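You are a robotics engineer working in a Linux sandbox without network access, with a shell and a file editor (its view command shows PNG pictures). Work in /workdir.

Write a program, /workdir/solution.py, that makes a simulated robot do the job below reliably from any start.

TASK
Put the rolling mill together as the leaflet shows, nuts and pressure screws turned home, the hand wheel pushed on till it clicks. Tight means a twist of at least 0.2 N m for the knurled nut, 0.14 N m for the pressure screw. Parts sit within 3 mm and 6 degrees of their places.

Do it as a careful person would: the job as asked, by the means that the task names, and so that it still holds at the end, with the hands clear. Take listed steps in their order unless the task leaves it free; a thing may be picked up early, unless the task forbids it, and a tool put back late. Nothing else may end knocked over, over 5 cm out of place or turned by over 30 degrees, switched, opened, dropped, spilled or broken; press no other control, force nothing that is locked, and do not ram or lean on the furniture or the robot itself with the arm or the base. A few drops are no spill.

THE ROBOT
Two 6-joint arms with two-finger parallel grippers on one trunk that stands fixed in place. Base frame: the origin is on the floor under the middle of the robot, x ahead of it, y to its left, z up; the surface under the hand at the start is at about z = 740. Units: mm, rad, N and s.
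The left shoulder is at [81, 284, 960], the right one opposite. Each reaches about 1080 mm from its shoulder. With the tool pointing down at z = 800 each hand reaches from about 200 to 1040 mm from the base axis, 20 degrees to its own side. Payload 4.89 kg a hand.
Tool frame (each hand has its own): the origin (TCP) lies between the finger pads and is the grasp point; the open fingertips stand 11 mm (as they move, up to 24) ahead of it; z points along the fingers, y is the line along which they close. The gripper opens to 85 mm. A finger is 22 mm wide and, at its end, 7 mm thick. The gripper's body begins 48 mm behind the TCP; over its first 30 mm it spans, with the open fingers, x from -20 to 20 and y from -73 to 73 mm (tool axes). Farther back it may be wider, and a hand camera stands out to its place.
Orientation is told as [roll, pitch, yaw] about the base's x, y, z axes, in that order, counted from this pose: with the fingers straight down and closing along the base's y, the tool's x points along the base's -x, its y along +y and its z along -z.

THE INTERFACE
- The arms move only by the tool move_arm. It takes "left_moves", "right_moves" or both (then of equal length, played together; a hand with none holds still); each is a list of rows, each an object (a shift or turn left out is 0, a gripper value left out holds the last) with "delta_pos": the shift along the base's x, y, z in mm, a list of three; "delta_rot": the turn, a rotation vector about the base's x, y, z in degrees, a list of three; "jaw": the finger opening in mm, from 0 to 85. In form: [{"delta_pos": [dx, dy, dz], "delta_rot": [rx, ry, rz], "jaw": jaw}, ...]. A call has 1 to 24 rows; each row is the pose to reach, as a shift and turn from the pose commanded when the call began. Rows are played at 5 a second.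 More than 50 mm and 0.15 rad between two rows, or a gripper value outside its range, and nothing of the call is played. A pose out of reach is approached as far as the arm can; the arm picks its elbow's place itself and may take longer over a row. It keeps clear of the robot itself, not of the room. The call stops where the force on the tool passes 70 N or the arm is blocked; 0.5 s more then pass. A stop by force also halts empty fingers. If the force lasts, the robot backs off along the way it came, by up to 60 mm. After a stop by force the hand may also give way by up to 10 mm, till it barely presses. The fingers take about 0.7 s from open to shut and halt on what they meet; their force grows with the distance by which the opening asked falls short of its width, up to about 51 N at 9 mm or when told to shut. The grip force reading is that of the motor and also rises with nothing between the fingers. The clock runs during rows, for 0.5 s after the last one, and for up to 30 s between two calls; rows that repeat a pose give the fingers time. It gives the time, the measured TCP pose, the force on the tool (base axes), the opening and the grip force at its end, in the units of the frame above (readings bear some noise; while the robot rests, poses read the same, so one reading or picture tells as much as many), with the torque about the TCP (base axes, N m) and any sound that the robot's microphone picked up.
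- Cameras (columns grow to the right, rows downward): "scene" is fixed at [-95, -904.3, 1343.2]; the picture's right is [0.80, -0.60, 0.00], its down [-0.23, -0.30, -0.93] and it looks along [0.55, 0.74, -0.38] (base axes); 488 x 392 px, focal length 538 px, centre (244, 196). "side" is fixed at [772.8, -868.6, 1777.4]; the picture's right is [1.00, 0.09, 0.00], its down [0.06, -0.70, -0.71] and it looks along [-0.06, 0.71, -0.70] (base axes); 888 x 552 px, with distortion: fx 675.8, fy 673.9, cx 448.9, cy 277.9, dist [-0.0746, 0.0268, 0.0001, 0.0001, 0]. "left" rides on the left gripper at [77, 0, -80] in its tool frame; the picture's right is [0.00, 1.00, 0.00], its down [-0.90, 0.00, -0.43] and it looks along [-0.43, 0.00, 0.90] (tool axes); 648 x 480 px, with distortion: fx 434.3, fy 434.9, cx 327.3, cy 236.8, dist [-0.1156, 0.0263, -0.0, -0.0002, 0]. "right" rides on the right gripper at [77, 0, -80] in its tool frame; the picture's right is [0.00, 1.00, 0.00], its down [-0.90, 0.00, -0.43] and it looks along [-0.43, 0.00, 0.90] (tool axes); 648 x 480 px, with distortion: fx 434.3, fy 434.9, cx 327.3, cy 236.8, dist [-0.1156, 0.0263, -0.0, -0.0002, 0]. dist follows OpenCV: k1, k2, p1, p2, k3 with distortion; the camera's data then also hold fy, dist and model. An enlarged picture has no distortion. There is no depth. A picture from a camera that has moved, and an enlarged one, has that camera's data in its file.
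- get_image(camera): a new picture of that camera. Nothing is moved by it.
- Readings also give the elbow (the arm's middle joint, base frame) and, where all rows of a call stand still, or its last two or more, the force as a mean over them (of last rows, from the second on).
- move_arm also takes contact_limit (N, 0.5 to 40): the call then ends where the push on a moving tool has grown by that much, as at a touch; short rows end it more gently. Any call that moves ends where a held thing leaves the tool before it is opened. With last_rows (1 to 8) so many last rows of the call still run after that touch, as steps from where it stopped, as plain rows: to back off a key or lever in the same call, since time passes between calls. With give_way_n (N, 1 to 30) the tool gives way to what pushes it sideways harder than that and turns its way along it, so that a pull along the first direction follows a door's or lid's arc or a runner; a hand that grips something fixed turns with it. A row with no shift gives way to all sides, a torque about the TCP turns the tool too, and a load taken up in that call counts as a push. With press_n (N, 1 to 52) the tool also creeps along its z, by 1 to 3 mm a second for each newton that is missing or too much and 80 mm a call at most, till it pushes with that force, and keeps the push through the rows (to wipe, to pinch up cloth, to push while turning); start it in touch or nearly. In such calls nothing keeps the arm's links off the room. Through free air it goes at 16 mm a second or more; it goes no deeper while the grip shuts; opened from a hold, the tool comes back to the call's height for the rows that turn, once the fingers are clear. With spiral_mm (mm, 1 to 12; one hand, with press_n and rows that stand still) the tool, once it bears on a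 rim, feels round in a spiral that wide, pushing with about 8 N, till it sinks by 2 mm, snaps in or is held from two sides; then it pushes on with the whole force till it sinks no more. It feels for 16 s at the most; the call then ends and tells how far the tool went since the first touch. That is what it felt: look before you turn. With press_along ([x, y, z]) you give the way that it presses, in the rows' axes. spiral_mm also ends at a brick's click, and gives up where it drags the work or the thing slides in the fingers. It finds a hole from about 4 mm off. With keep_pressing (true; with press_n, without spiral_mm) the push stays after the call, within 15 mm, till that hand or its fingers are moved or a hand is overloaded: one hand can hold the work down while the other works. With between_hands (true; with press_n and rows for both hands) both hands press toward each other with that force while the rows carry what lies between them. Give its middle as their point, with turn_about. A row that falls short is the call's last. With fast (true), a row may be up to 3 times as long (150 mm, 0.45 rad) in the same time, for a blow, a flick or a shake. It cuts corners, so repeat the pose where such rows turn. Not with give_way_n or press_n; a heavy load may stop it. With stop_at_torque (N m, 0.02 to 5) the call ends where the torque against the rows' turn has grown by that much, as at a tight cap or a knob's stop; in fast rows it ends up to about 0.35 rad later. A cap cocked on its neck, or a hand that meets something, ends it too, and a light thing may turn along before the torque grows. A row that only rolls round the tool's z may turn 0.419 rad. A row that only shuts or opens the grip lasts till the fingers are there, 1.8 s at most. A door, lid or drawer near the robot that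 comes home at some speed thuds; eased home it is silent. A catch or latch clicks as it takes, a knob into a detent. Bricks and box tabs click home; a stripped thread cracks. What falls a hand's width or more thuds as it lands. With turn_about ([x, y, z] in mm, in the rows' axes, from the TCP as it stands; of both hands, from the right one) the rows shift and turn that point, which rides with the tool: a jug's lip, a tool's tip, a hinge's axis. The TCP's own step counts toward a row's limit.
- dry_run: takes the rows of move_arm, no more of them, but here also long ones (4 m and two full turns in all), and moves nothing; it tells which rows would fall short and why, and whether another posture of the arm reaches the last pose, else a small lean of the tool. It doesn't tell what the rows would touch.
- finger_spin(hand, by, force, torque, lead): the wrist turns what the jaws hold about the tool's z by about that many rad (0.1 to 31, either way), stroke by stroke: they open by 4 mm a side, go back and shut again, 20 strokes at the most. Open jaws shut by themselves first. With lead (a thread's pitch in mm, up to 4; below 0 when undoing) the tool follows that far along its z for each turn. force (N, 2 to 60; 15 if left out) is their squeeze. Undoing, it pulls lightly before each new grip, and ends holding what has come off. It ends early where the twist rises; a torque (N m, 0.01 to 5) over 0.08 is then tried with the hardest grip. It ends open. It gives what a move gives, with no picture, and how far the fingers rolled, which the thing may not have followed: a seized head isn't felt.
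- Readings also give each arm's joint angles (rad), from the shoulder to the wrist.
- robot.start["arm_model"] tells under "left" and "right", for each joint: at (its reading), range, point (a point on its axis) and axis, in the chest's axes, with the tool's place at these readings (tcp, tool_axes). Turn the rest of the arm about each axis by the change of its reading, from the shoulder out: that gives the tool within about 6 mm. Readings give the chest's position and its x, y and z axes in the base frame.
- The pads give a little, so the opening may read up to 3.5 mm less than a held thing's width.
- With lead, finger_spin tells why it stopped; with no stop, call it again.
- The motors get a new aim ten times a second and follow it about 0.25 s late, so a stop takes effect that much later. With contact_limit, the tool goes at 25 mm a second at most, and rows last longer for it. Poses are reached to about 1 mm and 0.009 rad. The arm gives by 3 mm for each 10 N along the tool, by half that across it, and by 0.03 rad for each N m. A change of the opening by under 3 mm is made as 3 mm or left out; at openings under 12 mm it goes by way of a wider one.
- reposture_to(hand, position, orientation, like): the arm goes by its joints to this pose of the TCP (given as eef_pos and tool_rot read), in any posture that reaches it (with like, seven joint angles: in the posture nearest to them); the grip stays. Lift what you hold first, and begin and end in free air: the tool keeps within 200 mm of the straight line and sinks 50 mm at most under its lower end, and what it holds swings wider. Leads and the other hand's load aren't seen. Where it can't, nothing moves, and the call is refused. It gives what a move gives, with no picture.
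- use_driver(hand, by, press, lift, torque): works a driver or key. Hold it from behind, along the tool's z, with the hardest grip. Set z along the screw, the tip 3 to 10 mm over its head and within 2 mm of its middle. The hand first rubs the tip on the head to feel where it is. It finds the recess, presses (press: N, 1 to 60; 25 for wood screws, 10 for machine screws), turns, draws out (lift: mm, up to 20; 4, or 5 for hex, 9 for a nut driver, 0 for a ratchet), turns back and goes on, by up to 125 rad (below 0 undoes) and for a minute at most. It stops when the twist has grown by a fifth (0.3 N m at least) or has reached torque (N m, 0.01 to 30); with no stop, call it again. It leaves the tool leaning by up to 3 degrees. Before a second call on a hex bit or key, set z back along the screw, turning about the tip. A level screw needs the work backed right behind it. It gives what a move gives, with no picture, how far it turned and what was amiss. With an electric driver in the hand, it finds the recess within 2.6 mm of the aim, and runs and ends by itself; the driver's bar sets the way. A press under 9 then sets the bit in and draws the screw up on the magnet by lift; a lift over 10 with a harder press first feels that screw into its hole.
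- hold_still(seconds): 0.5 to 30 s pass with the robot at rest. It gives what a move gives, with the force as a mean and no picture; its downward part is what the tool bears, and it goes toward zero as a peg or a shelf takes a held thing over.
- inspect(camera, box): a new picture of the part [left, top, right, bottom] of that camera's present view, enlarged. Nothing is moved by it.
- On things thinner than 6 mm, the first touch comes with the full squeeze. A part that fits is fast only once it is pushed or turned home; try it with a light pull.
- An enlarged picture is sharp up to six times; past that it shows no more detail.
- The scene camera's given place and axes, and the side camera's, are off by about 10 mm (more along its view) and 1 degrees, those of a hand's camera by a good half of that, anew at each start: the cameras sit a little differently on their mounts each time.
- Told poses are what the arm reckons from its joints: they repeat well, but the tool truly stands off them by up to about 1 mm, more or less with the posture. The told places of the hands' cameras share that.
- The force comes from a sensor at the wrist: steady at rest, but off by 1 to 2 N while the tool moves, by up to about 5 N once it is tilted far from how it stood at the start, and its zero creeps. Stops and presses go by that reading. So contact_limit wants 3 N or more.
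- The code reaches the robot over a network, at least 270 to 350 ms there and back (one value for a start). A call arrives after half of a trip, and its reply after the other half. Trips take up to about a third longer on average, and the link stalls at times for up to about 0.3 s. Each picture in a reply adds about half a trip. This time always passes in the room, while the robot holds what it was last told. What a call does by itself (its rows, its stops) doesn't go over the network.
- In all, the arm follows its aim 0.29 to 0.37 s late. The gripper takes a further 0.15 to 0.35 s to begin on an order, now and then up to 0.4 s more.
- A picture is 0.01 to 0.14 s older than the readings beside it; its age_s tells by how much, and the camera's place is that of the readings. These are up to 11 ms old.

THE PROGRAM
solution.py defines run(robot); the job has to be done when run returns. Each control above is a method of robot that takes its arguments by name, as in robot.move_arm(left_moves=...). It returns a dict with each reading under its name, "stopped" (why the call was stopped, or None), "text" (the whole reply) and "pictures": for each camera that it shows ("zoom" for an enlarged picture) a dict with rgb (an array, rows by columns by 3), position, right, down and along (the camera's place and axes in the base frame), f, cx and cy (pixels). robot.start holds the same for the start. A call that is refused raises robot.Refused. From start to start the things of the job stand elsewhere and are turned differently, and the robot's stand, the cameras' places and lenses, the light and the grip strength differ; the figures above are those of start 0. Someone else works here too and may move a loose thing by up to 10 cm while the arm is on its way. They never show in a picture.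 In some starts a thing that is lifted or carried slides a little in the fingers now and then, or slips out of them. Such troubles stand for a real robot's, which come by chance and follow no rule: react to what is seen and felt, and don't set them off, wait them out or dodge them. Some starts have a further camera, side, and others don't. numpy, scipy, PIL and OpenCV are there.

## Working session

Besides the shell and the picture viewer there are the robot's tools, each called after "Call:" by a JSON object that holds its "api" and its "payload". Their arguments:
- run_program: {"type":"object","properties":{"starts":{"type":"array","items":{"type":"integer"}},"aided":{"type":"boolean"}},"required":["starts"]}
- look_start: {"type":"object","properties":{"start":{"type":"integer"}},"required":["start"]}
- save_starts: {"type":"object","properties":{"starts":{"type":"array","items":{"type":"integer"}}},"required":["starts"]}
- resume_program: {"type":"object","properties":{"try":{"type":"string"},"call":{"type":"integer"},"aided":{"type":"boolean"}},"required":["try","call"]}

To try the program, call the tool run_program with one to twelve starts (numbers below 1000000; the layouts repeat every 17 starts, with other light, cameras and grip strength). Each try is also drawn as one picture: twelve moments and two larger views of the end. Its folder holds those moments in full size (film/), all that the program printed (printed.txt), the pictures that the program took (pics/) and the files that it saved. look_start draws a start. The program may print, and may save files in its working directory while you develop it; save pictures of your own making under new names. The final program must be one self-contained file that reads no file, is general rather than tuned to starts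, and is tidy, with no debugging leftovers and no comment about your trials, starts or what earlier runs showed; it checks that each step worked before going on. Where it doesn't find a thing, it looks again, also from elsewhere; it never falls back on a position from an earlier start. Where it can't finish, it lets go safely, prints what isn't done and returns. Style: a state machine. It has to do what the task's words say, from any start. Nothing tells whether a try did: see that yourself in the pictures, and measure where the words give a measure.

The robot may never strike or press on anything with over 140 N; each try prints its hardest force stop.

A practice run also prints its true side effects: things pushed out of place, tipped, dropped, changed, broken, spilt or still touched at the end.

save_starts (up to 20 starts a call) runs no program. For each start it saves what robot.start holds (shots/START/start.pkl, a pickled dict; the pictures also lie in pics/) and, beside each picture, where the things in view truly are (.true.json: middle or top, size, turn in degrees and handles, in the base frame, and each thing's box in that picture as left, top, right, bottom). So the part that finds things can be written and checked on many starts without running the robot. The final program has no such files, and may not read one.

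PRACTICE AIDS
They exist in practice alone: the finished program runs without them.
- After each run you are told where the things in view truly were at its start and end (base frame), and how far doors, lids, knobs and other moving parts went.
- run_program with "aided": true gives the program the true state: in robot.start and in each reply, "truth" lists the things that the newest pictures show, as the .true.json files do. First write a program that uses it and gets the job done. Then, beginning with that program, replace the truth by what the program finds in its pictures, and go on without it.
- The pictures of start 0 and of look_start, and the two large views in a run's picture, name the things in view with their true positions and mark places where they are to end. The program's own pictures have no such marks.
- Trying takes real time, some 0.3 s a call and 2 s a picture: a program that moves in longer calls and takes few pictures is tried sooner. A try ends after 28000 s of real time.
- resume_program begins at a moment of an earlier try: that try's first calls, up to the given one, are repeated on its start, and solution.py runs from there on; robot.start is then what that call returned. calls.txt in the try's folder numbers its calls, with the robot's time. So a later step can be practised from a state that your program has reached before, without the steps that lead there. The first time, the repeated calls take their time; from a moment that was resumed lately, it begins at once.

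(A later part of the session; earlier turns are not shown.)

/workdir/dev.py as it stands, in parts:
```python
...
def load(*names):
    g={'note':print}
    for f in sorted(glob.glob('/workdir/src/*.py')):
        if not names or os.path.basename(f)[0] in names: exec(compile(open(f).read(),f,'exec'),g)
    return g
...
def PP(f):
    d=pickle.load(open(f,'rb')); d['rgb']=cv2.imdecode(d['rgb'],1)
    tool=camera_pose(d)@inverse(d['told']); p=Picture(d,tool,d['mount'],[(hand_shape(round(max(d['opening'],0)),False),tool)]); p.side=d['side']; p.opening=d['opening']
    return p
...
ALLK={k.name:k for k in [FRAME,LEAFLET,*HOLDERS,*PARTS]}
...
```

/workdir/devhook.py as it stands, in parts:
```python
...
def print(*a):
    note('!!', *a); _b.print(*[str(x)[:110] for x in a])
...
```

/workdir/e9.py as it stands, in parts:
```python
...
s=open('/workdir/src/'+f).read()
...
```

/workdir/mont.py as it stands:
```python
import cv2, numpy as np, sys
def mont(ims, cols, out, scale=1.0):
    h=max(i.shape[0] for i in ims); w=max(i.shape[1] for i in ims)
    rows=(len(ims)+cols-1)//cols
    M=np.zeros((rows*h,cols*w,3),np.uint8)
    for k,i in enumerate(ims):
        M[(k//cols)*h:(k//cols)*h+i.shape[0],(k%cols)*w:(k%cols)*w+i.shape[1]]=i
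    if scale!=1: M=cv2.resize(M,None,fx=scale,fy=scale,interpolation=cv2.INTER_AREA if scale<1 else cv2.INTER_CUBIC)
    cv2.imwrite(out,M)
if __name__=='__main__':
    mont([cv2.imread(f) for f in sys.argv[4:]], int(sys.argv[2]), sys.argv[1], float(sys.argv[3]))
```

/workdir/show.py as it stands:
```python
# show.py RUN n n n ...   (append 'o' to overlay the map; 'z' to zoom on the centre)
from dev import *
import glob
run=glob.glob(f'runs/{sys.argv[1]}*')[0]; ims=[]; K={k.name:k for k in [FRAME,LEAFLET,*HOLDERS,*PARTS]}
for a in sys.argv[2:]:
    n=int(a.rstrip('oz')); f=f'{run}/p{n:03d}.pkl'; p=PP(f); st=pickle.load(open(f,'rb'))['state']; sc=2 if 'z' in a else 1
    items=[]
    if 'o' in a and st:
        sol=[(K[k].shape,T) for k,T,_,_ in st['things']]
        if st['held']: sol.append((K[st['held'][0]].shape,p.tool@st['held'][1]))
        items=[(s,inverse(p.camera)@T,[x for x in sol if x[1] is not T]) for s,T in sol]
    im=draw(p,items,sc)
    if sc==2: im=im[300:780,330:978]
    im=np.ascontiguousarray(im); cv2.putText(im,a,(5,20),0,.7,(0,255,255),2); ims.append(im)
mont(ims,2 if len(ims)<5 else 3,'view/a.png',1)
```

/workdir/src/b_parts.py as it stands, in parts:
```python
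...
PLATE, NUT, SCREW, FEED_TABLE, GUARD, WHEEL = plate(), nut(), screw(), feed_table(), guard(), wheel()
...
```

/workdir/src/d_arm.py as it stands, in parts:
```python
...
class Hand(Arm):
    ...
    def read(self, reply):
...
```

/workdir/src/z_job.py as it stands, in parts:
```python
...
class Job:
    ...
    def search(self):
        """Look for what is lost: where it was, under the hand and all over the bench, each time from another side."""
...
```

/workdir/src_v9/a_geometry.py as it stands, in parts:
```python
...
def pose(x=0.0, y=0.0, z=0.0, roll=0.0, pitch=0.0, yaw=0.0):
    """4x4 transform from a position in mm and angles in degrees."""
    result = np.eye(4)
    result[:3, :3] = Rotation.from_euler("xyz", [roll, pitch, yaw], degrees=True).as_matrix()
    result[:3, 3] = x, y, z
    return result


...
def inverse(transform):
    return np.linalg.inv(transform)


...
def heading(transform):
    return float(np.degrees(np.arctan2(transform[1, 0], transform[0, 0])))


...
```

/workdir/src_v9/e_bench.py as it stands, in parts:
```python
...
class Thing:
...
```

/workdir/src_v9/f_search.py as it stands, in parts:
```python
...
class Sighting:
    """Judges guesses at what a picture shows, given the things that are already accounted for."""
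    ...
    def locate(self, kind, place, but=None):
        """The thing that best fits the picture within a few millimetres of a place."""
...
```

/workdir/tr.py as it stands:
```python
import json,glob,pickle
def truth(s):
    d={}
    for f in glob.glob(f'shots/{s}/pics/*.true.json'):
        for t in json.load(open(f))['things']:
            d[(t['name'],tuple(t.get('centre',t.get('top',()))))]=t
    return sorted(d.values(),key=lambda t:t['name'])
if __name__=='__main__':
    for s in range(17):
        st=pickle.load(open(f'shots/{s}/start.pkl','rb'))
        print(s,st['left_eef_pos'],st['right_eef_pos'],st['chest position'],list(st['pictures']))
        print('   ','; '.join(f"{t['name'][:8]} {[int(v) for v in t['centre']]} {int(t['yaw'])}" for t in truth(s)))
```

View /workdir/view/a.png

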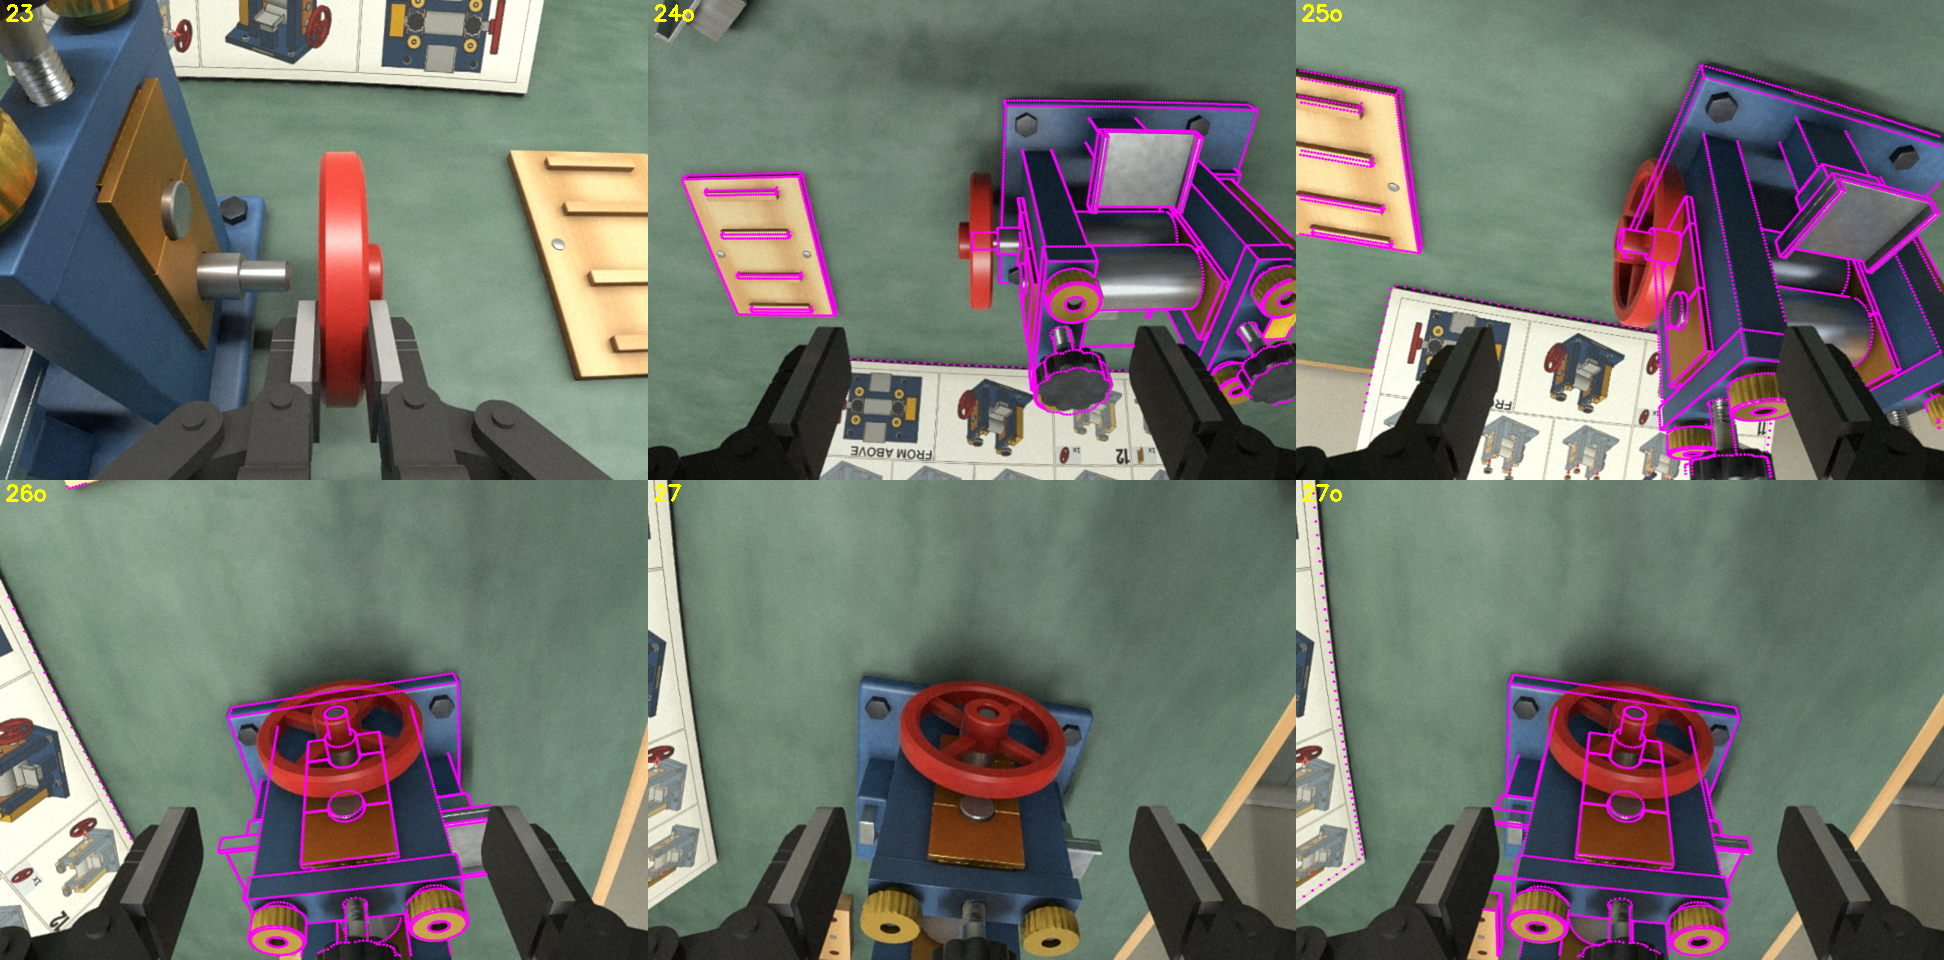

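```bash
cd /workdir && cat src/f_search.py
```

```text
# ---------------------------------------------------------------- finding things


def with_contents(holder):
    """A holder and what comes in it, as one shape."""
    prisms = [prism.placed(place) for kind, place in holder.contents for prism in kind.shape.prisms]
    return Shape([*holder.shape.prisms, *prisms], spacing=2.5)


LOOKS = {kind: with_contents(kind) if kind.contents else kind.shape for kind in [FRAME, LEAFLET, *HOLDERS, *PARTS]}


def best_shift(picture, shape, place, shifts, painted=None, blockers=None):
    """Of many shifts of a shape, the one with most of its edges (and its colour) in the picture: score and place."""
    into = inverse(picture.camera)
    if blockers is None:
        index, normals = picture.facing_edges(shape, into @ place)
    else:
        index, _, normals = picture.outline(shape, into @ place, blockers)
    if len(index) < 12:
        return 0.0, place
    count = 90
    chosen = np.linspace(0, len(index) - 1, count).astype(int)
    bins = np.round(np.arctan2(*normals[chosen].T[::-1]) / np.pi * DIRECTIONS).astype(int) % DIRECTIONS
    points = apply(into @ place, np.vstack([shape.points[index[chosen]], shape.core[:30]])).astype(np.float32)
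    x, y = picture.bent(*(points.T[:, None] + (into[:3, :3] @ shifts.T).astype(np.float32)[:, :, None]))
    rows, columns = picture.rgb.shape[:2]
    inside = (x > 0) & (x < columns - 1) & (y > 0) & (y < rows - 1)
    at = ((y + 0.5).astype(np.int32) * columns + (x + 0.5).astype(np.int32)) * inside
    scores = (picture.edge_maps.take(at[:, :count] + bins * rows * columns) * inside[:, :count]).mean(1)
    if painted is not None:
        scores *= (painted.take(at[:, count:]) * inside[:, count:]).mean(1)
    best = np.argmax(scores)
    return scores[best], shifted(place, shifts[best])


def grid(first, second, reach, stride):
    """Shifts within a disc in the plane of two directions."""
    steps = np.arange(-(reach // stride), reach // stride + 1) * stride
    return np.array([a * first + b * second for a in steps for b in steps if np.hypot(a, b) <= reach])


def lying_poses(kind, rest):
    """A kind on one of its resting faces, turned in all ways that look different."""
    if kind.spin is not None and abs(rest[2, :3] @ kind.spin) > 0.99:
        return [rest]
    span = 360 / sum((rest @ twin @ inverse(rest))[2, 2] > 0.9999 for twin in kind.twins)
    count = int(span / min(12.0, 280 / LOOKS[kind].radius)) + 1
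    return [pose(yaw=yaw) @ rest for yaw in np.linspace(0, span, count, endpoint=False)]


def guesses(picture, kind, rests, region, level, samples=500):
    """The likeliest places of a thing that lies at a level with its middle in a region of the picture, with scores."""
    shape = LOOKS[kind]
    rows, columns = np.nonzero(grown(region, 2))
    stride = max(2, int(np.sqrt(len(rows) / samples)) + 1)
    pixels = np.c_[columns, rows][(rows % stride == 0) & (columns % stride == 0)]
    painted = cv2.GaussianBlur(np.isin(picture.paints, kind.colours).astype(np.float32), (0, 0), 1.5)
    for rest in rests if len(pixels) else ():
        spots = picture.on_level(pixels, level + apply(rest, shape.centre)[2])
        middle = np.median(spots, 0)
        places = [shifted(turned, middle - apply(turned, shape.centre)) for turned in lying_poses(kind, rest)]
        if min(picture.silhouette(shape, place).sum() for place in places[::len(places) // 3 + 1]) < 2.5 * region.sum():
            found = [best_shift(picture, shape, place, spots - middle, painted) for place in places]
            yield from sorted(found, key=lambda pair: -pair[0])[:3]


REACH_OF_SPOT = Shape([cylinder(75, 0, 30, count=16)], spacing=30)
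FRAME_PLAY = (1.2, 1.2, 1.2, 0.12, 0.12, 0.2)
LYING = (5, 5, 0.6, 0.3, 0.3, 8)
UNSURE = (8, 8, 8, 1, 1, 5)
LEANING = (6, 6, 6, 8, 8, 8)


def settle(picture, shape, place, spread=LYING, reaches=(4, 3, 2, 1.2, 0.7), blockers=(), axes=np.eye(4)):
    """Fit the place of a thing to a picture. Returns it and the share of its edges that show there."""
    pivot = axes.copy()
    pivot[:3, 3] = apply(place, shape.centre)
    camera, local = inverse(picture.camera) @ pivot, inverse(pivot) @ place
    x, support, _ = fit_edges([(picture, shape, blockers)], lambda x: [camera @ twist(x) @ local], spread, reaches)
    return pivot @ twist(x) @ local, support[0]


# The score above which a thing is beyond doubt.
CLEAR = 0.64


class Sighting:
    """Judges guesses at what a picture shows, given the things that are already accounted for."""

    def __init__(self, picture, level, things=(), backdrop=None):
        self.picture, self.level = picture, level
        self.backdrop = masked(picture, picture.blockers, 3) | (False if backdrop is None else backdrop)
        self.masks = {}
        for thing in things:
            self.account_for(thing)

    def account_for(self, thing):
        self.masks[thing] = self.picture.silhouette(thing.kind.shape, thing.place, 4)

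    def explained(self, but=None):
        return np.any([self.backdrop, *(mask for thing, mask in self.masks.items() if thing is not but)], 0)

    def blockers(self, but=None):
        return [(thing.kind.shape, thing.place) for thing, mask in self.masks.items()
                if thing is not but and mask.any()]

    def colour_match(self, kind, place, but=None):
        """The share of a thing that should show at a place, and the share of that which has its colour."""
        points = apply(inverse(self.picture.camera) @ place, LOOKS[kind].core)
        shown = self.picture.shows(points, self.blockers(but))
        if not shown.any():
            return 0.0, 0.0
        x, y = np.round(self.picture.pixels(points[shown])).astype(int).T
        return shown.mean(), np.isin(self.picture.paints[y, x], kind.colours).mean()

    def right_way_round(self, kind, place, but):
        """The place of a thing, or one of its rivals if the thing's own hue fills that outline clearly better."""
        shown, hues = ~self.explained(but), self.picture.tints[..., :2]
        covered = self.picture.silhouette(kind.shape, place) & shown
        if covered.sum() < 200:
            return place
        own = np.median(hues[covered], 0)
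        votes = np.sign(hues @ own - 0.45 * own @ own) * shown
        best, most = place, votes[covered].sum()
        for turn in kind.rivals:
            count = votes[self.picture.silhouette(kind.shape, place @ turn)].sum()
            if count > most + 0.025 * covered.sum():
                best, most = place @ turn, count
        return best

    def along_spokes(self, place):
        """The place of a fallen wheel, turned so that its four spokes lie along its own x and z."""
        angles = np.radians(np.arange(0, 360, 3))
        pixels = self.picture.project(apply(place, 26 * np.c_[np.sin(angles), 0 * angles, np.cos(angles)]))
        inside = self.picture.contains(pixels)
        red = self.picture.paints[tuple(np.round(pixels[inside]).astype(int).T[::-1])] == RED
        return place @ pose(pitch=np.degrees(np.angle(np.exp(4j * angles[inside][red]).sum())) / 4)

    def judge(self, kind, place, spread=LYING, but=None):
        """The thing fitted near a place, with a score from 0 to 1 for how well it explains the picture there."""
        place, support = settle(self.picture, LOOKS[kind], place, spread, blockers=self.blockers(but))
        if kind.hollow and spread is LYING:
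            place = self.right_way_round(kind, place, but)
            place, support = settle(self.picture, LOOKS[kind], place, spread, blockers=self.blockers(but))
        if kind is WHEEL and abs(place[2, 1]) > 0.6:
            place = self.along_spokes(place)
        shown, match = self.colour_match(kind, place, but)
        covered = self.picture.silhouette(LOOKS[kind], place)
        ring = grown(covered, 6) & ~grown(covered, 3)
        spill = (np.isin(self.picture.paints, kind.colours) & ~self.explained(but))[ring].sum() / max(ring.sum(), 1)
        return Thing(kind, place, score=support * min(1.0, 1.1 * match) * (1 - 0.8 * spill) * min(1.0, 0.35 + shown))

    def locate(self, kind, place, but=None):
        """The thing that best fits the picture within a few millimetres of a place."""
        starts = [place, best_shift(self.picture, kind.shape, place, grid(X, Y, 10, 1), None, self.blockers(but))[1]]
        if kind.stand is not None:
            starts += [place @ pose(x=x) for x in (3, -3)]
        if kind is SCREW:
            starts += [place @ pose(yaw=yaw) for yaw in (12, -12)]
        if place[2, 2] < 0.99:
            starts += [place @ turn for turn in kind.rivals]

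        def merit(thing):
            edges = self.picture.facing_edges(kind.shape, inverse(self.picture.camera) @ thing.place)[0]
            return thing.score * len(edges) ** 0.15

        return max((self.judge(kind, start, but=but) for start in starts), key=merit)

    def is_free(self, thing):
        """Whether no known thing takes up its room, but for the holder that it comes in."""
        others = (other for other in self.masks if thing.kind not in dict(other.kind.contents))
        return not any(thing.overlaps(other) for other in others)

    def in_holders(self, kinds):
        """Things of these kinds that stand in the holders and are not accounted for."""
        found = []
        for holder in list(self.masks):
            for kind, slot in holder.kind.contents:
                place = holder.place @ slot
                vacant = kind in kinds and self.is_free(Thing(kind, place))
                if vacant and (thing := self.locate(kind, place)).score > 0.4:
                    self.account_for(thing)
                    found.append(thing)
        return found

    def identify(self, kinds, patch, upright):
        """The thing that best explains a patch of the picture, or None."""
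        rough = []
        for kind in kinds:
            painted = patch & np.isin(self.picture.paints, kind.colours)
            rests = kind.rests if kind.stand is None else [kind.stand, *kind.rests]
            if painted.sum() > 0.15 * patch.sum():
                found = guesses(self.picture, kind, rests[:1] if upright else rests, painted, self.level)
                rough += [(score, kind, place) for score, place in found]
        rough.sort(key=lambda entry: -entry[0])
        things = [self.judge(kind, place) for score, kind, place in rough[:8 if upright else 20]
                  if score > 0.6 * rough[0][0]]
        return max(things, key=lambda thing: thing.score, default=None)

    def reconsider(self, thing, seen, kinds, upright=False):
        """A known thing as it is `seen` here, or in its stead what explains its patch clearly better."""
        if seen.score > CLEAR or thing.kind.stand is not None:
            return seen
        mask = self.masks.pop(thing)
        patch = grown(mask, 8) & (self.picture.paints != GREEN) & ~self.explained()
        other = self.identify([kind for kind in kinds if not kind.contents], patch, upright)
        better = other and other.score > max(seen.score + 0.08, thing.score, other.kind.sure) and self.is_free(other)
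        self.masks[thing] = mask
        return other if better else seen

    def discover(self, kinds, upright):
        """Things of these kinds among what is not accounted for, and the spots that stay unexplained."""
        eye = self.picture.camera[:3, 3]
        least = 200 * (self.picture.focal[0] / max(eye[2] - self.level, 150)) ** 2 * 0.6
        found, spots = self.in_holders(kinds), []
        queue = patches((self.picture.paints != GREEN) & ~self.explained(), least)
        while queue:
            patch = queue.pop(0)
            thing = self.identify(kinds, patch, upright)
            if thing is None or thing.score < thing.kind.sure or not self.is_free(thing):
                spots.append(self.picture.on_level(np.argwhere(patch).mean(0)[::-1], self.level + 10)[0])
                continue
            new = [Thing(kind, thing.place @ place, score=thing.score) for kind, place in thing.kind.contents]
            thing.loose = not new
            for one in [thing, *new]:
                self.account_for(one)
                found.append(one)
            queue += [rest for rest in patches(patch & ~self.explained(), least) if rest.sum() < 0.9 * patch.sum()]
        return found, spots


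def patches(mask, least):
    """The connected parts of a mask that have at least so many pixels, the largest first."""
    count, labels, stats, _ = cv2.connectedComponentsWithStats(grown(grown(mask, -2), 2).astype(np.uint8))
    order = 1 + np.argsort(-stats[1:count, cv2.CC_STAT_AREA])
    return [labels == label for label in order if stats[label, cv2.CC_STAT_AREA] >= least]


def masked(picture, solids, margin):
    mask = np.zeros(picture.rgb.shape[:2], bool)
    for shape, place in solids:
        mask |= picture.silhouette(shape, place)
    return grown(mask, margin)


def fit_to_all(sightings, kind, place):
    """A thing in any pose, fitted to several pictures from a guess that suits the first."""
    first, shape = sightings[0], kind.shape
    place = settle(first.picture, shape, place, LEANING, (7, 5, 3, 2), first.blockers())[0]
    depths = np.outer(np.arange(-30, 50), unit(first.picture.camera[:3, 3] - apply(place, shape.centre)))
    along_ray = [best_shift(other.picture, shape, place, depths) for other in sightings[1:]]
    place = max(along_ray, key=lambda pair: pair[0])[1]
    pivot = pose(*apply(place, shape.centre))
    sights = [(sighting.picture, shape, sighting.blockers()) for sighting in sightings]

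    def changed(x):
        return pivot @ twist(x) @ inverse(pivot) @ place

    x, _, _ = fit_edges(sights, lambda x: [inverse(picture.camera) @ changed(x) for picture, *_ in sights],
                        LEANING, (4, 3, 2, 1.2, 0.8))
    scores = sorted(sighting.judge(kind, changed(x), FRAME_PLAY).score for sighting in sightings)
    return Thing(kind, changed(x), score=float(np.sqrt(scores[-1] * scores[-2])))


def find_leaning(sightings, kind, spot):
    """A part that lies near a spot on or against other things, from two or more pictures; or None."""
    found = []
    for index, first in enumerate(sightings[:2]):
        known = [mask for thing, mask in first.masks.items() if thing.kind in PARTS]
        region = (first.picture.silhouette(REACH_OF_SPOT, pose(*spot)) & np.isin(first.picture.paints, kind.colours)
                  & ~np.any([first.backdrop, *known], 0))
        rough = guesses(first.picture, kind, kind.leanings, region, first.level + 5, 3000)
        for _, place in sorted(rough, key=lambda pair: -pair[0])[:20]:
            thing = fit_to_all(sightings[index:] + sightings[:index], kind, place)
            lowest = apply(thing.place, kind.shape.corners)[:, 2].min()
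            if thing.score > kind.sure - 0.03 and lowest > first.level - 4 and first.is_free(thing):
                found.append(thing)
    return max(found, key=lambda thing: thing.score, default=None)


def blue_patch(pictures, level):
    """The middle of the largest blue patch in any of the pictures, or None."""
    found = [(patch.sum(), picture.on_level(np.argwhere(patch).mean(0)[::-1], level + 50)[0] - 50 * Z)
             for picture in pictures for patch in patches(picture.paints == BLUE, 2500)]
    return max(found, key=lambda pair: pair[0])[1] if found else None


def find_large(sighting, kind, places, shifts):
    """A thing that fills much of a picture, at one of some places after one of some shifts."""
    painted = np.isin(sighting.picture.paints, kind.colours).astype(np.float32)
    found = [best_shift(sighting.picture, kind.shape, place, shifts, painted) for place in places]
    found.sort(key=lambda pair: -pair[0])
    return max((sighting.judge(kind, place, UNSURE) for _, place in found[:6]), key=lambda thing: thing.score)


def calibrate(hand, views, place):
    """Find how a hand's camera sits, from (picture, opening) views of the frame and of its own fingers.

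    Returns the mount, the frame's place, and the share of the frame's edges that fit.
    """
    pictures = [picture for picture, _ in views]
    sightings = []
    for picture in pictures:
        near = best_shift(picture, FRAME.shape, place, grid(X, Y, 26, 2), blockers=())[1]
        sightings.append(inverse(picture.camera) @ settle(picture, FRAME.shape, near, UNSURE, (6, 5, 4, 3, 2, 1))[0])

    def standing(x):
        return moved(place, np.r_[x[:3], 0, 0, x[3]])

    def disagreement(x):
        gaps = [difference(picture.camera @ twist(x[4:]) @ seen, standing(x)) * (1, 1, 0.5, 4, 4, 4)
                for picture, seen in zip(pictures, sightings)]
        return np.concatenate([*gaps, x / (50, 50, 10, 20, 8, 8, 8, 1, 1, 1)])

    x = least_squares(disagreement, np.zeros(10), loss="soft_l1").x
    place, rough = standing(x), hand.mount @ twist(x[4:])

    def mounted(x):
        lens = np.array([[1 + x[6], 0, x[7], 0], [0, 1 + x[6], x[8], 0], [0, 0, 1, 0], [0, 0, 0, 1]])
        return rough @ twist(x[:6]) @ lens

    pads = [np.diag([1, side, 1, 1.0]) @ pose(0, opening / 2, fingertip(opening))
            for _, opening in views for side in (1, -1)]
    sights = []
    for picture in pictures:
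        picture.mount = rough
        bare = copy.copy(picture)
        bare.blockers = []
        sights = [*sights, (bare, PAD, ()), (bare, PAD, ())]
    sights += [(picture, FRAME.shape, ()) for picture in pictures]

    def places(x):
        back, errors = inverse(mounted(x[4:13])), x[13:].reshape(-1, 6)
        return [back @ pad for pad in pads] + [back @ inverse(picture.tool @ twist(error)) @ standing(x)
                                               for picture, error in zip(pictures, errors)]

    spread = [2, 2, 2, 0.5, 2, 2, 3, 0.4, 0.4, 0.4, 0.01, 0.004, 0.004] + [0.4, 0.4, 0.4, 0.05, 0.05, 0.05] * len(views)
    x, support, _ = fit_edges(sights, places, spread, (2.5, 2, 1.5, 1, 0.7, 0.5, 0.4))
    return mounted(x[4:13]), standing(x), np.median(support[len(pads):])
```

```bash
cd /workdir && cat dev.py rp.py; for f in runs/0[3-6]*/log.txt; do grep -A8 "== approach step 19" $f | grep -h "^seen" | head -1 | sed "s|^|$f |"; done | cut -c1-100 | tail -50
```

```text
import pickle,glob,os,sys
def load(*names):
    g={'note':print}
    for f in sorted(glob.glob('/workdir/src/*.py')):
        if not names or os.path.basename(f)[0] in names: exec(compile(open(f).read(),f,'exec'),g)
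    return g
globals().update(load(*os.environ.get('MODS','')))
from mont import mont
def campose(p):
    T=np.eye(4); R=np.c_[p['right'],p['down'],p['along']]; u,_,v=np.linalg.svd(R); T[:3,:3]=u@v; T[:3,3]=p['position']; return T
def toolpose(st,h):
    return pose(*st[h+'_eef_pos'],*np.degrees(st[h+'_tool_rot']))@np.diag([-1.,1,-1,1])
def told_mount(start,h):
    s=pickle.load(open(f'/workdir/shots/{start}/start.pkl','rb')); return inverse(toolpose(s,h))@campose(s['pictures'][h])
def P(run,name,mounts=None,start=0):
    d=pickle.load(open(glob.glob(f'/workdir/runs/{run}*/{name}.pkl')[0],'rb')); st=d['state']
    h='left' if np.linalg.norm(d['position']-st['left_eef_pos'])<130 else 'right'
    m=told_mount(start,h)
    p=Picture(d,campose(d)@inverse(m),m if mounts is None else mounts[h]); p.hand=h; p.width=st[h+'_grip_width']; p.name=name
    return p
def draw(pic,items,scale=1,im=None):
    if im is None: im=cv2.resize(pic.rgb[...,::-1],None,fx=scale,fy=scale,interpolation=cv2.INTER_CUBIC)
    for it in items:
        sh,seen=it[:2]
        i,px,n=pic.outline(sh,seen,it[2] if len(it)>2 else ())
        for q in px: cv2.circle(im,tuple(np.round(((q+.5)*scale-.5)*16).astype(int)),12,(255,0,255),-1,cv2.LINE_AA,4)
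    return im
def fitdims(build,dims,free,pics,places,spread,reaches,blockers=lambda k:()):
    """joint fit of poses and dimensions"""
    dims=dict(dims); spread=np.r_[spread,[2.0]*len(free)]; n=len(spread)-len(free); x=np.zeros(n)
    for reach in reaches:
        sh=build(**dims); seen=places(x); nud=[places(x+.01*r) for r in np.eye(n)]
        dP=[]
        for f in free:
            e=build(**{**dims,f:dims[f]+.01}).edges[sh.index]; dP.append(e[:,0]+sh.share[:,None]*(e[:,1]-e[:,0]))
        A=[];g=[];w=[];W=[];sup=[]
        for k,p in enumerate(pics):
            i,px,nm=p.outline(sh,seen[k],blockers(k)); pts=sh.points[i]
            if len(i)<5: sup.append(0); continue
            sc=p.focal[0]/np.median(apply(seen[k],pts)[:,2]); wd=max(reach*sc,1.5)
            o,c=p.edge_offsets(px,nm,wd)
            J=[((p.pixels(apply(q[k],pts))-px)*nm).sum(1) for q in nud]+[((p.pixels(apply(seen[k],q[i]))-px)*nm).sum(1) for q in dP]
            A.append(np.array(J).T*100*spread); g.append(o); w.append(c/(1+.5*wd)**2); W.append(np.full(len(i),wd)); sup.append(np.mean(c*(np.abs(o)<max(.5*sc,1.2))))
        A=np.vstack(A); g,w,W=map(np.concatenate,(g,w,W)); st=np.zeros(len(spread))
        for t in (1,.6,.4,.3):
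            r=w/(1+((g-A@st)/(t*W))**2)**2; N=A.T@(A*r[:,None])+np.eye(len(st)); st=np.linalg.solve(N,A.T@(r*g)-np.r_[x,np.zeros(len(free))]/spread)
        st*=spread; x=x+st[:n]
        for f,d in zip(free,st[n:]): dims[f]+=d
    sd=np.sqrt(np.diag(np.linalg.inv(N)))*spread
    print('support',np.round(sup,2)); print(', '.join(f'{f}={dims[f]:.2f}({s:.2f})' for f,s in zip(free,sd[n:])))
    return x,dims
np.set_printoptions(precision=2,suppress=True,linewidth=200)

def PP(f):
    d=pickle.load(open(f,'rb')); d['rgb']=cv2.imdecode(d['rgb'],1)
    tool=camera_pose(d)@inverse(d['told']); p=Picture(d,tool,d['mount'],[(hand_shape(round(max(d['opening'],0)),False),tool)]); p.side=d['side']; p.opening=d['opening']
    return p
from tr import truth
KINDS={k.name:k for k in PARTS}
def truepose(t):
    k=KINDS[t['name']]; yaw=t['yaw']+(90 if 'roller' not in t['name'] else 0)
    if 'short' in t['name']: yaw=0
    return k,pose(*t['centre'],yaw=yaw)@pose(*-k.shape.centre)
def trueframe(s):
    lr=[t for t in truth(s%17) if t['name']=='long roller'][0]['centre']; return pose(round((lr[0]-7)/50)*50,round((lr[1]+290)/50)*50,740)

class FakeRobot: pass
ALLK={k.name:k for k in [FRAME,LEAFLET,*HOLDERS,*PARTS]}
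def loadjob(f):
    d=pickle.load(open(f,'rb')); d=d.get('state',d)
    r=FakeRobot(); r.start={**pickle.load(open('/workdir/shots/0/start.pkl','rb')),**d['start']}
    job=Job(r)
    for h,(told,mount,aim) in zip(job.hands,d['mounts']): h.mount,h.aim,h.tool,h.angles=mount,aim,aim,h.joints(aim)
    th=[Thing(ALLK[n],p,l,s) for n,p,l,s in d['things']]
    job.bench=Bench(th[0].place,job.hands); job.bench.frame,job.bench.leaflet=th[:2]; job.bench.things=th; job.crew=Crew(job.hands,job.bench); job.done={job.steps[s]:th[i] for s,i in d['done']}; job.held=d['held']; job.step=None if d['step'] is None else job.steps[d['step']]
    return job
def why(b,hand,angles,opening,load=None):
    tool=hand.chain(angles)[0]; c,r=(q[:-2] for q in hand.bulk(tuple(angles))); hs=hand_shape(round(opening))
    o={'arm-'+n:s.nearest(apply(inverse(p),c),r) for n,s,p in [('room',ROOM,b.frame.place),('table',TABLE,b.frame.place)]+[(t.kind.name,t.kind.shape,t.place) for t in b.things]}
    o['arm-stand']=STAND.nearest(c[24:],r[24:]); o['other']=b.room_from_other_arm(hand,angles)
    for nm,sh,pl in [('hand',hs,tool)]+([('load',load.shape,tool@load.place)] if load else []):
        o[nm+'-h']=b.height(sh,pl)
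        for n,s,p in [('room',ROOM,b.frame.place),('stand',STAND,np.eye(4))]+[(t.kind.name,t.kind.shape,t.place) for t in b.things]: o[nm+'-'+n]=min(o.get(nm+'-'+n,99),sh.gap(pl,s,p))
    k=min(o,key=o.get); return k,round(o[k],1)
# offline replay helpers for final-build runs: calibrated pictures from runs/X/pics
from dev import *
import json
from types import SimpleNamespace as NS
def raw(run,n):
    f=glob.glob(f'{run}/pics/{n:03d}_[lr]*.png')[0]; d=json.load(open(f[:-3]+'json')); d['rgb']=cv2.imread(f)[:,:,::-1].copy(); return d,f.split('_')[-1][:-4]
def numbers(run): return sorted({int(os.path.basename(f)[:3]) for f in glob.glob(f'{run}/pics/*_[lr]*.png')})
def pic(run,n,mounts,opening=85):
    d,side=raw(run,n); tool=campose(d)@inverse(TOLD_MOUNT)
    return Picture(d,tool,mounts[side],[(hand_shape(opening,False),tool)])
def cal(run,frame,right,left):
    out={}
    for side,ns in (('right',right),('left',left)):
        views=[(pic(run,n,{side:TOLD_MOUNT},o),o) for n,o in zip(ns,(85,55,28,45))]
        out[side],frame,s=calibrate(NS(mount=TOLD_MOUNT),views,frame); print(side,frame[:3,3],s)
    return out,frame
runs/030_start14/log.txt seen 0.74 [-0.6   1.14  0.09 -0.03  0.    0.09]
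runs/030_start3/log.txt seen 0.64 [-0.56  0.32 -0.   -0.04 -0.   -0.15]
runs/030_start9/log.txt seen 0.65 [-0.27 -0.29 -0.12 -0.05 -0.    0.31]
runs/031_start2/log.txt seen 0.59 [-3.27  0.88 -0.06 -0.03  0.   -0.1 ]
runs/032_start102/log.txt seen 0.63 [-3.3   0.    0.07 -0.01 -0.   -0.03]
runs/032_start105/log.txt seen 0.66 [-0.24 -0.44  0.1  -0.06 -0.   -0.03]
runs/032_start107/log.txt seen 0.67 [-3.24  0.4   0.16 -0.05 -0.    0.15]
runs/032_start110/log.txt seen 0.56 [-3.42  0.07 -0.06 -0.05 -0.    0.06]
runs/032_start112/log.txt seen 0.66 [-4.34 -0.62  0.06 -0.02 -0.   -0.14]
runs/032_start116/log.txt seen 0.66 [-4.21  0.09  0.07 -0.06 -0.   -0.12]
runs/032_start118/log.txt seen 0.59 [-3.81  0.25 -0.11 -0.04 -0.    0.12]
runs/034_start119/log.txt seen 0.64 [-2.98 -0.14  0.06  0.02 -0.   -0.1 ]
runs/034_start122/log.txt seen 0.67 [ 0.35 -0.39  0.19 -0.12 -0.   -0.08]
runs/035_start205/log.txt seen 0.75 [-3.64  0.58  0.01 -0.05  0.   -0.11]
runs/035_start206/log.txt seen 0.61 [-1.28  0.17  0.16  0.14 -0.    0.07]
runs/035_start208/log.txt seen 0.63 [-2.97  0.11 -0.1  -0.05  0.    0.19]
runs/035_start210/log.txt seen 0.71 [ 0.23  1.59  0.08 -0.03 -0.    0.01]
runs/035_start211/log.txt seen 0.67 [-1.12  1.12  0.1  -0.04 -0.   -0.02]
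runs/035_start213/log.txt seen 0.51 [-3.21  0.07 -0.12 -0.   -0.   -0.04]
runs/035_start215/log.txt seen 0.6 [-3.48  0.11 -0.09 -0.05  0.   -0.01]
runs/035_start216/log.txt seen 0.64 [-3.12  0.34  0.15 -0.02 -0.    0.15]
runs/035_start217/log.txt seen 0.62 [-3.32  0.24 -0.18 -0.02  0.    0.  ]
runs/036_start221/log.txt seen 0.54 [-3.27  0.34 -0.06 -0.01  0.   -0.15]
runs/036_start223/log.txt seen 0.64 [-3.1   0.14 -0.1  -0.   -0.   -0.09]
runs/036_start224/log.txt seen 0.59 [-3.36  0.48  0.11 -0.02  0.    0.04]
runs/036_start226/log.txt seen 0.64 [-2.37  0.03 -0.04 -0.06 -0.   -0.22]
runs/036_start228/log.txt seen 0.6 [-4.63 -0.09  0.08 -0.07  0.    0.03]
runs/036_start229/log.txt seen 0.64 [-3.54  0.38  0.21 -0.24  0.    0.06]
runs/036_start230/log.txt seen 0.53 [-3.65  0.16  0.    0.01 -0.    0.08]
runs/036_start231/log.txt seen 0.66 [-2.19 -1.18  0.13 -0.2  -0.   -0.1 ]
runs/036_start235/log.txt seen 0.71 [-2.94 -0.16  0.12 -0.04 -0.    0.16]
runs/036_start236/log.txt seen 0.62 [-3.44  0.1  -0.01 -0.06  0.    0.19]
runs/054_start420/log.txt seen 0.67 [-2.25 -0.65  0.03  0.02 -0.   -0.19]
runs/061_start416/log.txt seen 0.49 [-4.24  0.26 -0.06 -0.01  0.    0.15]
```

```bash
cd /workdir && export OMP_NUM_THREADS=1 OPENBLAS_NUM_THREADS=1; cat > t35.py <<'E'
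from dev import *
import re
for run in sorted(glob.glob('runs/03[2-7]*')+glob.glob('runs/054*')+glob.glob('runs/061*')):
    if not os.path.exists(run+'/log.txt'): continue
    L=open(run+'/log.txt').read()
    m=re.search(r'== approach step 19.*?\[p(\d+) ',L,re.S)
    if not m: continue
    f=f'{run}/p{m[1]}.pkl'
    if not os.path.exists(f): continue
    p=PP(f); d=pickle.load(open(f,'rb'))['state']
    th=[Thing(ALLK[n],q,l,s) for n,q,l,s in d['things']]
    w=[t for t in th if t.kind is WHEEL]; st=[t for t in th if t.kind.name=='wheel stand']
    if not w or not st: continue
    w=w[0]; s=Sighting(p,th[0].place[2,3],th)
    a=s.locate(WHEEL,w.place,w); b=s.locate(WHEEL,w.place@pose(yaw=180),w)
    print(run[5:],'stand',(inverse(th[0].place)@st[0].place)[:2,3].round(),round(heading(st[0].place)),round(st[0].score,2),'wheel',round(heading(w.place)),round(a.score,2),'flipped',round(b.score,2))
E
python3 t35.py
```

```text
032_start102 stand [-120. -385.] 0 0.67 wheel 0 0.63 flipped 0.56
032_start105 stand [-120. -385.] 0 0.69 wheel 0 0.66 flipped 0.61
032_start107 stand [-119. -385.] 0 0.66 wheel 0 0.67 flipped 0.62
032_start110 stand [-119. -385.] 0 0.64 wheel 0 0.56 flipped 0.49
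032_start112 stand [-118. -384.] 0 0.62 wheel 0 0.66 flipped 0.63
032_start116 stand [-119. -385.] -180 0.66 wheel -180 0.66 flipped 0.78
032_start118 stand [-118. -385.] 0 0.61 wheel 0 0.59 flipped 0.52
034_start119 stand [-121. -385.] 0 0.71 wheel 0 0.64 flipped 0.56
034_start122 stand [-120. -385.] 0 0.66 wheel 0 0.67 flipped 0.66
035_start205 stand [-118. -385.] 0 0.68 wheel 0 0.75 flipped 0.74
035_start206 stand [-121. -385.] 0 0.6 wheel 0 0.61 flipped 0.56
035_start208 stand [-119. -385.] 0 0.64 wheel 0 0.63 flipped 0.56
035_start210 stand [-122. -389.] 0 0.68 wheel 0 0.71 flipped 0.71
035_start211 stand [-119. -386.] 0 0.69 wheel 0 0.67 flipped 0.6
035_start213 stand [-119. -385.] 0 0.61 wheel 0 0.51 flipped 0.51
035_start215 stand [-120. -385.] 0 0.64 wheel 0 0.6 flipped 0.56
035_start216 stand [-120. -385.] 0 0.6 wheel 0 0.64 flipped 0.59
035_start217 stand [-120. -385.] 0 0.62 wheel 0 0.62 flipped 0.57
036_start221 stand [-120. -384.] 0 0.63 wheel 0 0.54 flipped 0.55
036_start223 stand [-120. -385.] 0 0.69 wheel 0 0.64 flipped 0.59
036_start224 stand [-119. -385.] 0 0.62 wheel 0 0.59 flipped 0.52
036_start226 stand [-120. -385.] 0 0.66 wheel 0 0.64 flipped 0.57
036_start228 stand [-119. -385.] 180 0.62 wheel 180 0.6 flipped 0.68
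036_start229 stand [-120. -386.] 0 0.63 wheel 0 0.64 flipped 0.37
036_start230 stand [-119. -385.] 0 0.61 wheel 0 0.53 flipped 0.46
036_start231 stand [-122. -384.] 0 0.61 wheel 0 0.66 flipped 0.66
036_start235 stand [-120. -385.] 0 0.66 wheel 0 0.71 flipped 0.66
036_start236 stand [-120. -384.] 0 0.68 wheel 0 0.62 flipped 0.55
054_start420 stand [-121. -384.] 0 0.62 wheel 0 0.67 flipped 0.66
061_start416 stand [-119. -385.] 180 0.64 wheel 180 0.49 flipped 0.58
```

```bash
cd /workdir && export OMP_NUM_THREADS=1 OPENBLAS_NUM_THREADS=1; python3 show.py 061 20 20o 21 22o; grep -c . runs/053_start4*/printed.txt | head -20; grep -il "wheel" runs/*/printed.txt
```

```text
runs/053_start413/printed.txt:2
runs/053_start414/printed.txt:2
runs/053_start415/printed.txt:2
runs/053_start416/printed.txt:2
runs/053_start417/printed.txt:2
runs/053_start418/printed.txt:2
runs/053_start419/printed.txt:3
runs/053_start420/printed.txt:10
runs/053_start421/printed.txt:2
runs/053_start422/printed.txt:2
runs/053_start423/printed.txt:1
runs/053_start424/printed.txt:1
runs/020_start17/printed.txt
runs/021_start19/printed.txt
runs/032_start112/printed.txt
runs/032_start113/printed.txt
runs/032_start116/printed.txt
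runs/034_start113/printed.txt
runs/034_start119/printed.txt
runs/034_start122/printed.txt
runs/035_start219/printed.txt
runs/036_start228/printed.txt
runs/036_start230/printed.txt
runs/037_start318/printed.txt
runs/053_start416/printed.txt
runs/053_start420/printed.txt
runs/056_start420/printed.txt
runs/057_start420/printed.txt
runs/061_start416/printed.txt
```

View /workdir/view/a.png

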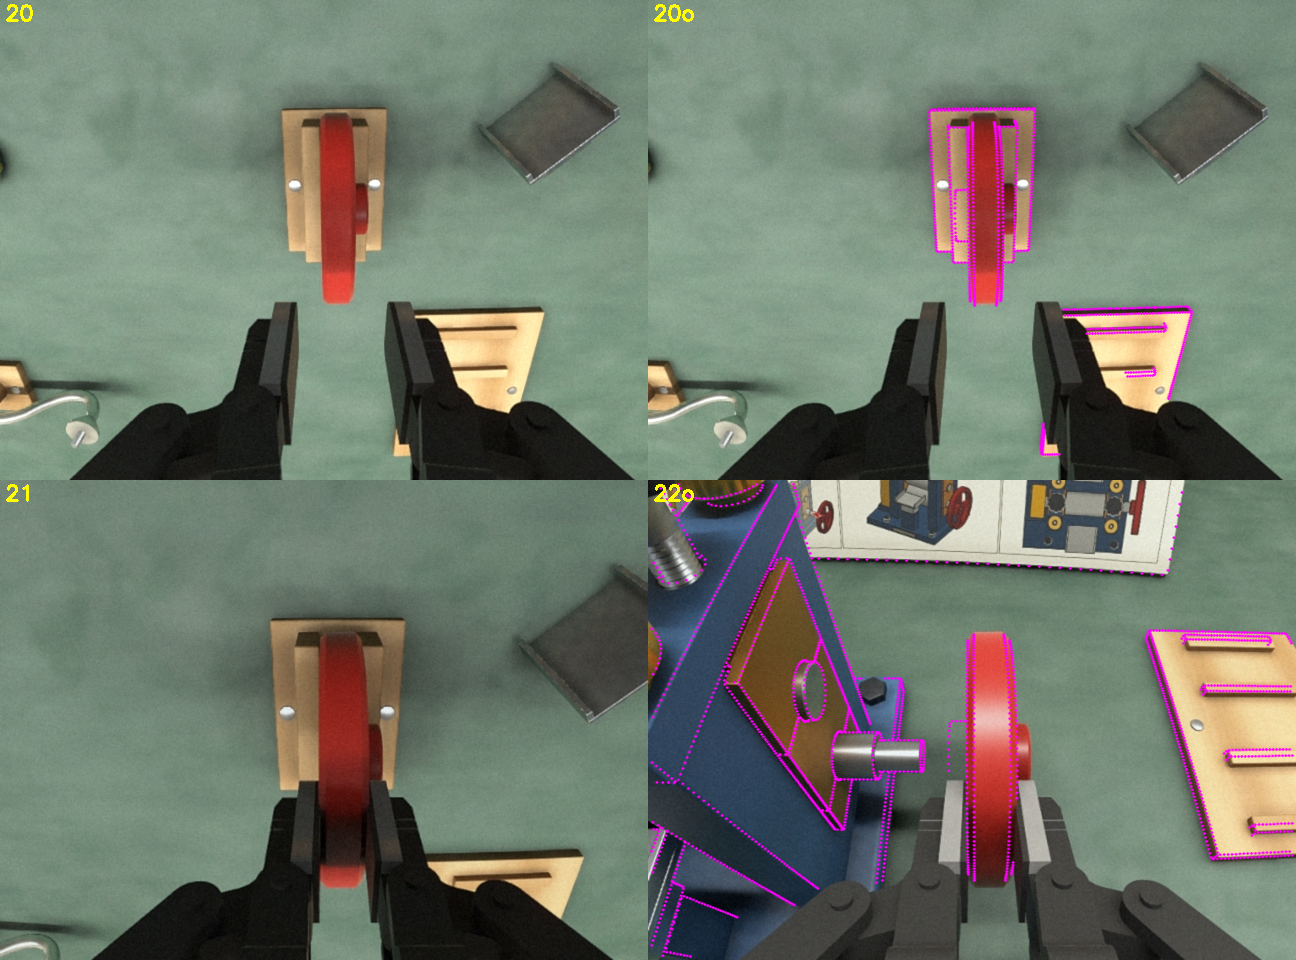

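```bash
cd /workdir && for r in 032_start116 036_start228 036_start230 037_start318 035_start219 034_start119 034_start122 ; do echo "--- $r"; cat runs/$r/printed.txt | cut -c1-120 | tail -4; done; for r in 032_start116 036_start228; do echo "=== $r"; grep -A400 "== approach step 19" runs/$r/log.txt | grep "==\|!!\|^seat\|^short\|heard\|^plan\|^seen\|^held" | cut -c1-170 | head -50; done
```

```text
--- 032_start116
Setback: the saddle bearing is not seen where it was
Setback: the knurled nut did not come up
Setback: the hand wheel is not in its seat
The rolling mill is put together.
--- 036_start228
Setback: the left arm was stopped on its way: stopped in row 5 (left hand): the held thing left the tool; the 
Setback: the left arm was stopped on its way: stopped in row 24 (left hand): the held thing left the tool; the
Setback: the hand wheel is not seen where it was
The rolling mill is put together.
--- 036_start230
Setback: the feed table does not go in
Setback: the hand wheel did not come up
The rolling mill is put together.
--- 037_start318
Setback: the left arm was stopped on its way: stopped in row 14 (left hand): the held thing left the tool; the commanded
Setback: the left arm was stopped on its way: stopped in row 9 (left hand): the held thing left the tool; the commanded 
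Setback: the knurled nut is not seen where it was
Not done: pressure screw, feed table, feed table, gear guard, hand wheel
--- 035_start219
Setback: the left arm was stopped on its way: stopped in row 9 (left hand): the held thing left the tool; the 
Setback: the left arm was stopped on its way: stopped in row 1 (left hand): the held thing left the tool; the 
Setback: the left arm was stopped on its way: stopped in row 12 (left hand): the held thing left the tool; the
Not done: feed table, gear guard, hand wheel
--- 034_start119
drop double; drop bridge; drop pressu; drop feed t; drop hand w; the hand wheel does not go in; The rolling mill is put 
--- 034_start122
drop saddle; drop double; drop double; drop arch b; drop bridge; drop knurle; drop pressu; drop feed t; drop hand w; the
=== 032_start116
== approach step 19 hand wheel cpu 67
seen 0.66 [-4.21  0.09  0.07 -0.06 -0.   -0.12]
== grasp step 19 hand wheel cpu 68
held 0.77 [-0.05 -0.11  0.1  -0.08 -0.    0.14] [-0.29  0.07 -0.63 -0.12  0.19 -0.02]
== carry step 19 hand wheel cpu 68
== align step 19 hand wheel cpu 69
== insert step 19 hand wheel cpu 70
short 7.19
== release step 19 hand wheel cpu 70
== verify step 19 hand wheel cpu 70
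seat 0.09 7.04
seat 0.09 7.04
seat 0.09 7.04
!! Setback: the hand wheel is not in its seat
== recover step 19 hand wheel cpu 72
== search step 19 hand wheel cpu 72
== choose step 19 hand wheel cpu 75
plan right hand wheel [512.43  -6.73 786.59] tilt 30.0 skew 0 w 14 goal None
== approach step 19 hand wheel cpu 76
seen 0.72 [-0.35  0.02 -0.09  0.03 -0.    0.19]
== grasp step 19 hand wheel cpu 77
held 0.84 [-0.01 -0.11 -0.17  0.   -0.    0.14] [-0.16 -0.08  0.39  0.05  0.07  0.06]
== carry step 19 hand wheel cpu 77
== align step 19 hand wheel cpu 80
== insert step 19 hand wheel cpu 81
short 1.29
== release step 19 hand wheel cpu 81
== verify step 19 hand wheel cpu 81
seat 0.64 1.53
== push_home step 19 hand wheel cpu 83
  #490 t=2158 move l8 press_n=35 press_a=[-0.  1.  0.] -> [548.9 -23.6 815.5] F[  3.4 -35.7  -4.2] w13.4 g1.1  heard: snap
== verify step 19 hand wheel cpu 84
seat 0.63 -0.14
== review step 20  cpu 85
seat 0.77 -0.67
seat 0.78 1.37
seat 0.89 -0.34
== finish step 20  cpu 86
!! The rolling mill is put together.
=== 036_start228
== approach step 19 hand wheel cpu 115
seen 0.6 [-4.63 -0.09  0.08 -0.07  0.    0.03]
== grasp step 19 hand wheel cpu 115
held 0.76 [ 0.84  0.76  0.17 -0.12  0.   -0.5 ] [-0.23  0.19 -0.89 -0.23 -0.08 -0.15]
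== carry step 19 hand wheel cpu 115
!! Setback: the left arm was stopped on its way: stopped in row 24 (left hand): the held thing left the tool; the commanded pose is now the measured one
== recover step 19 hand wheel cpu 116
== search step 19 hand wheel cpu 116
== choose step 19 hand wheel cpu 117
plan right hand wheel [ 856.84 -118.04  750.16] tilt 44.98 skew 0 w 10 goal None
== approach step 19 hand wheel cpu 119
seen 0.21 [-2.13 -4.29  0.12 -0.13  0.01 10.5 ]
!! Setback: the hand wheel is not seen where it was
== recover step 19 hand wheel cpu 119
== search step 19 hand wheel cpu 119
== choose step 19 hand wheel cpu 120
plan right hand wheel [ 857.05 -117.99  750.2 ] tilt 44.98 skew 0 w 10 goal None
== approach step 19 hand wheel cpu 121
seen 0.22 [-6.29 -7.58  0.21 -0.14 -0.1   8.81]
== grasp step 19 hand wheel cpu 122
held 0.32 [ 1.53  2.97  0.03 -0.05 -0.   -0.49] [0. 0. 0. 0. 0. 0.]
== carry step 19 hand wheel cpu 122
== align step 19 hand wheel cpu 122
== withdraw step 19 hand wheel cpu 122
== carry step 19 hand wheel cpu 122
== align step 19 hand wheel cpu 122
== insert step 19 hand wheel cpu 124
short 1.3
== release step 19 hand wheel cpu 124
== verify step 19 hand wheel cpu 124
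seat 0.67 2.24
seat 0.7 2.12
== push_home step 19 hand wheel cpu 125
  #502 t=2064 move r8 press_n=44 press_a=[0. 1. 0.] -> [750.4 -22.8 816.1] F[ -7.6 -43.5   3. ] w10.8 g4.2  heard: snap
== verify step 19 hand wheel cpu 125
seat 0.69 0.24
== review step 20  cpu 125
seat 0.78 0.27
seat 0.8 1.78
seat 0.92 0.6
== finish step 20  cpu 126
!! The rolling mill is put together.
```

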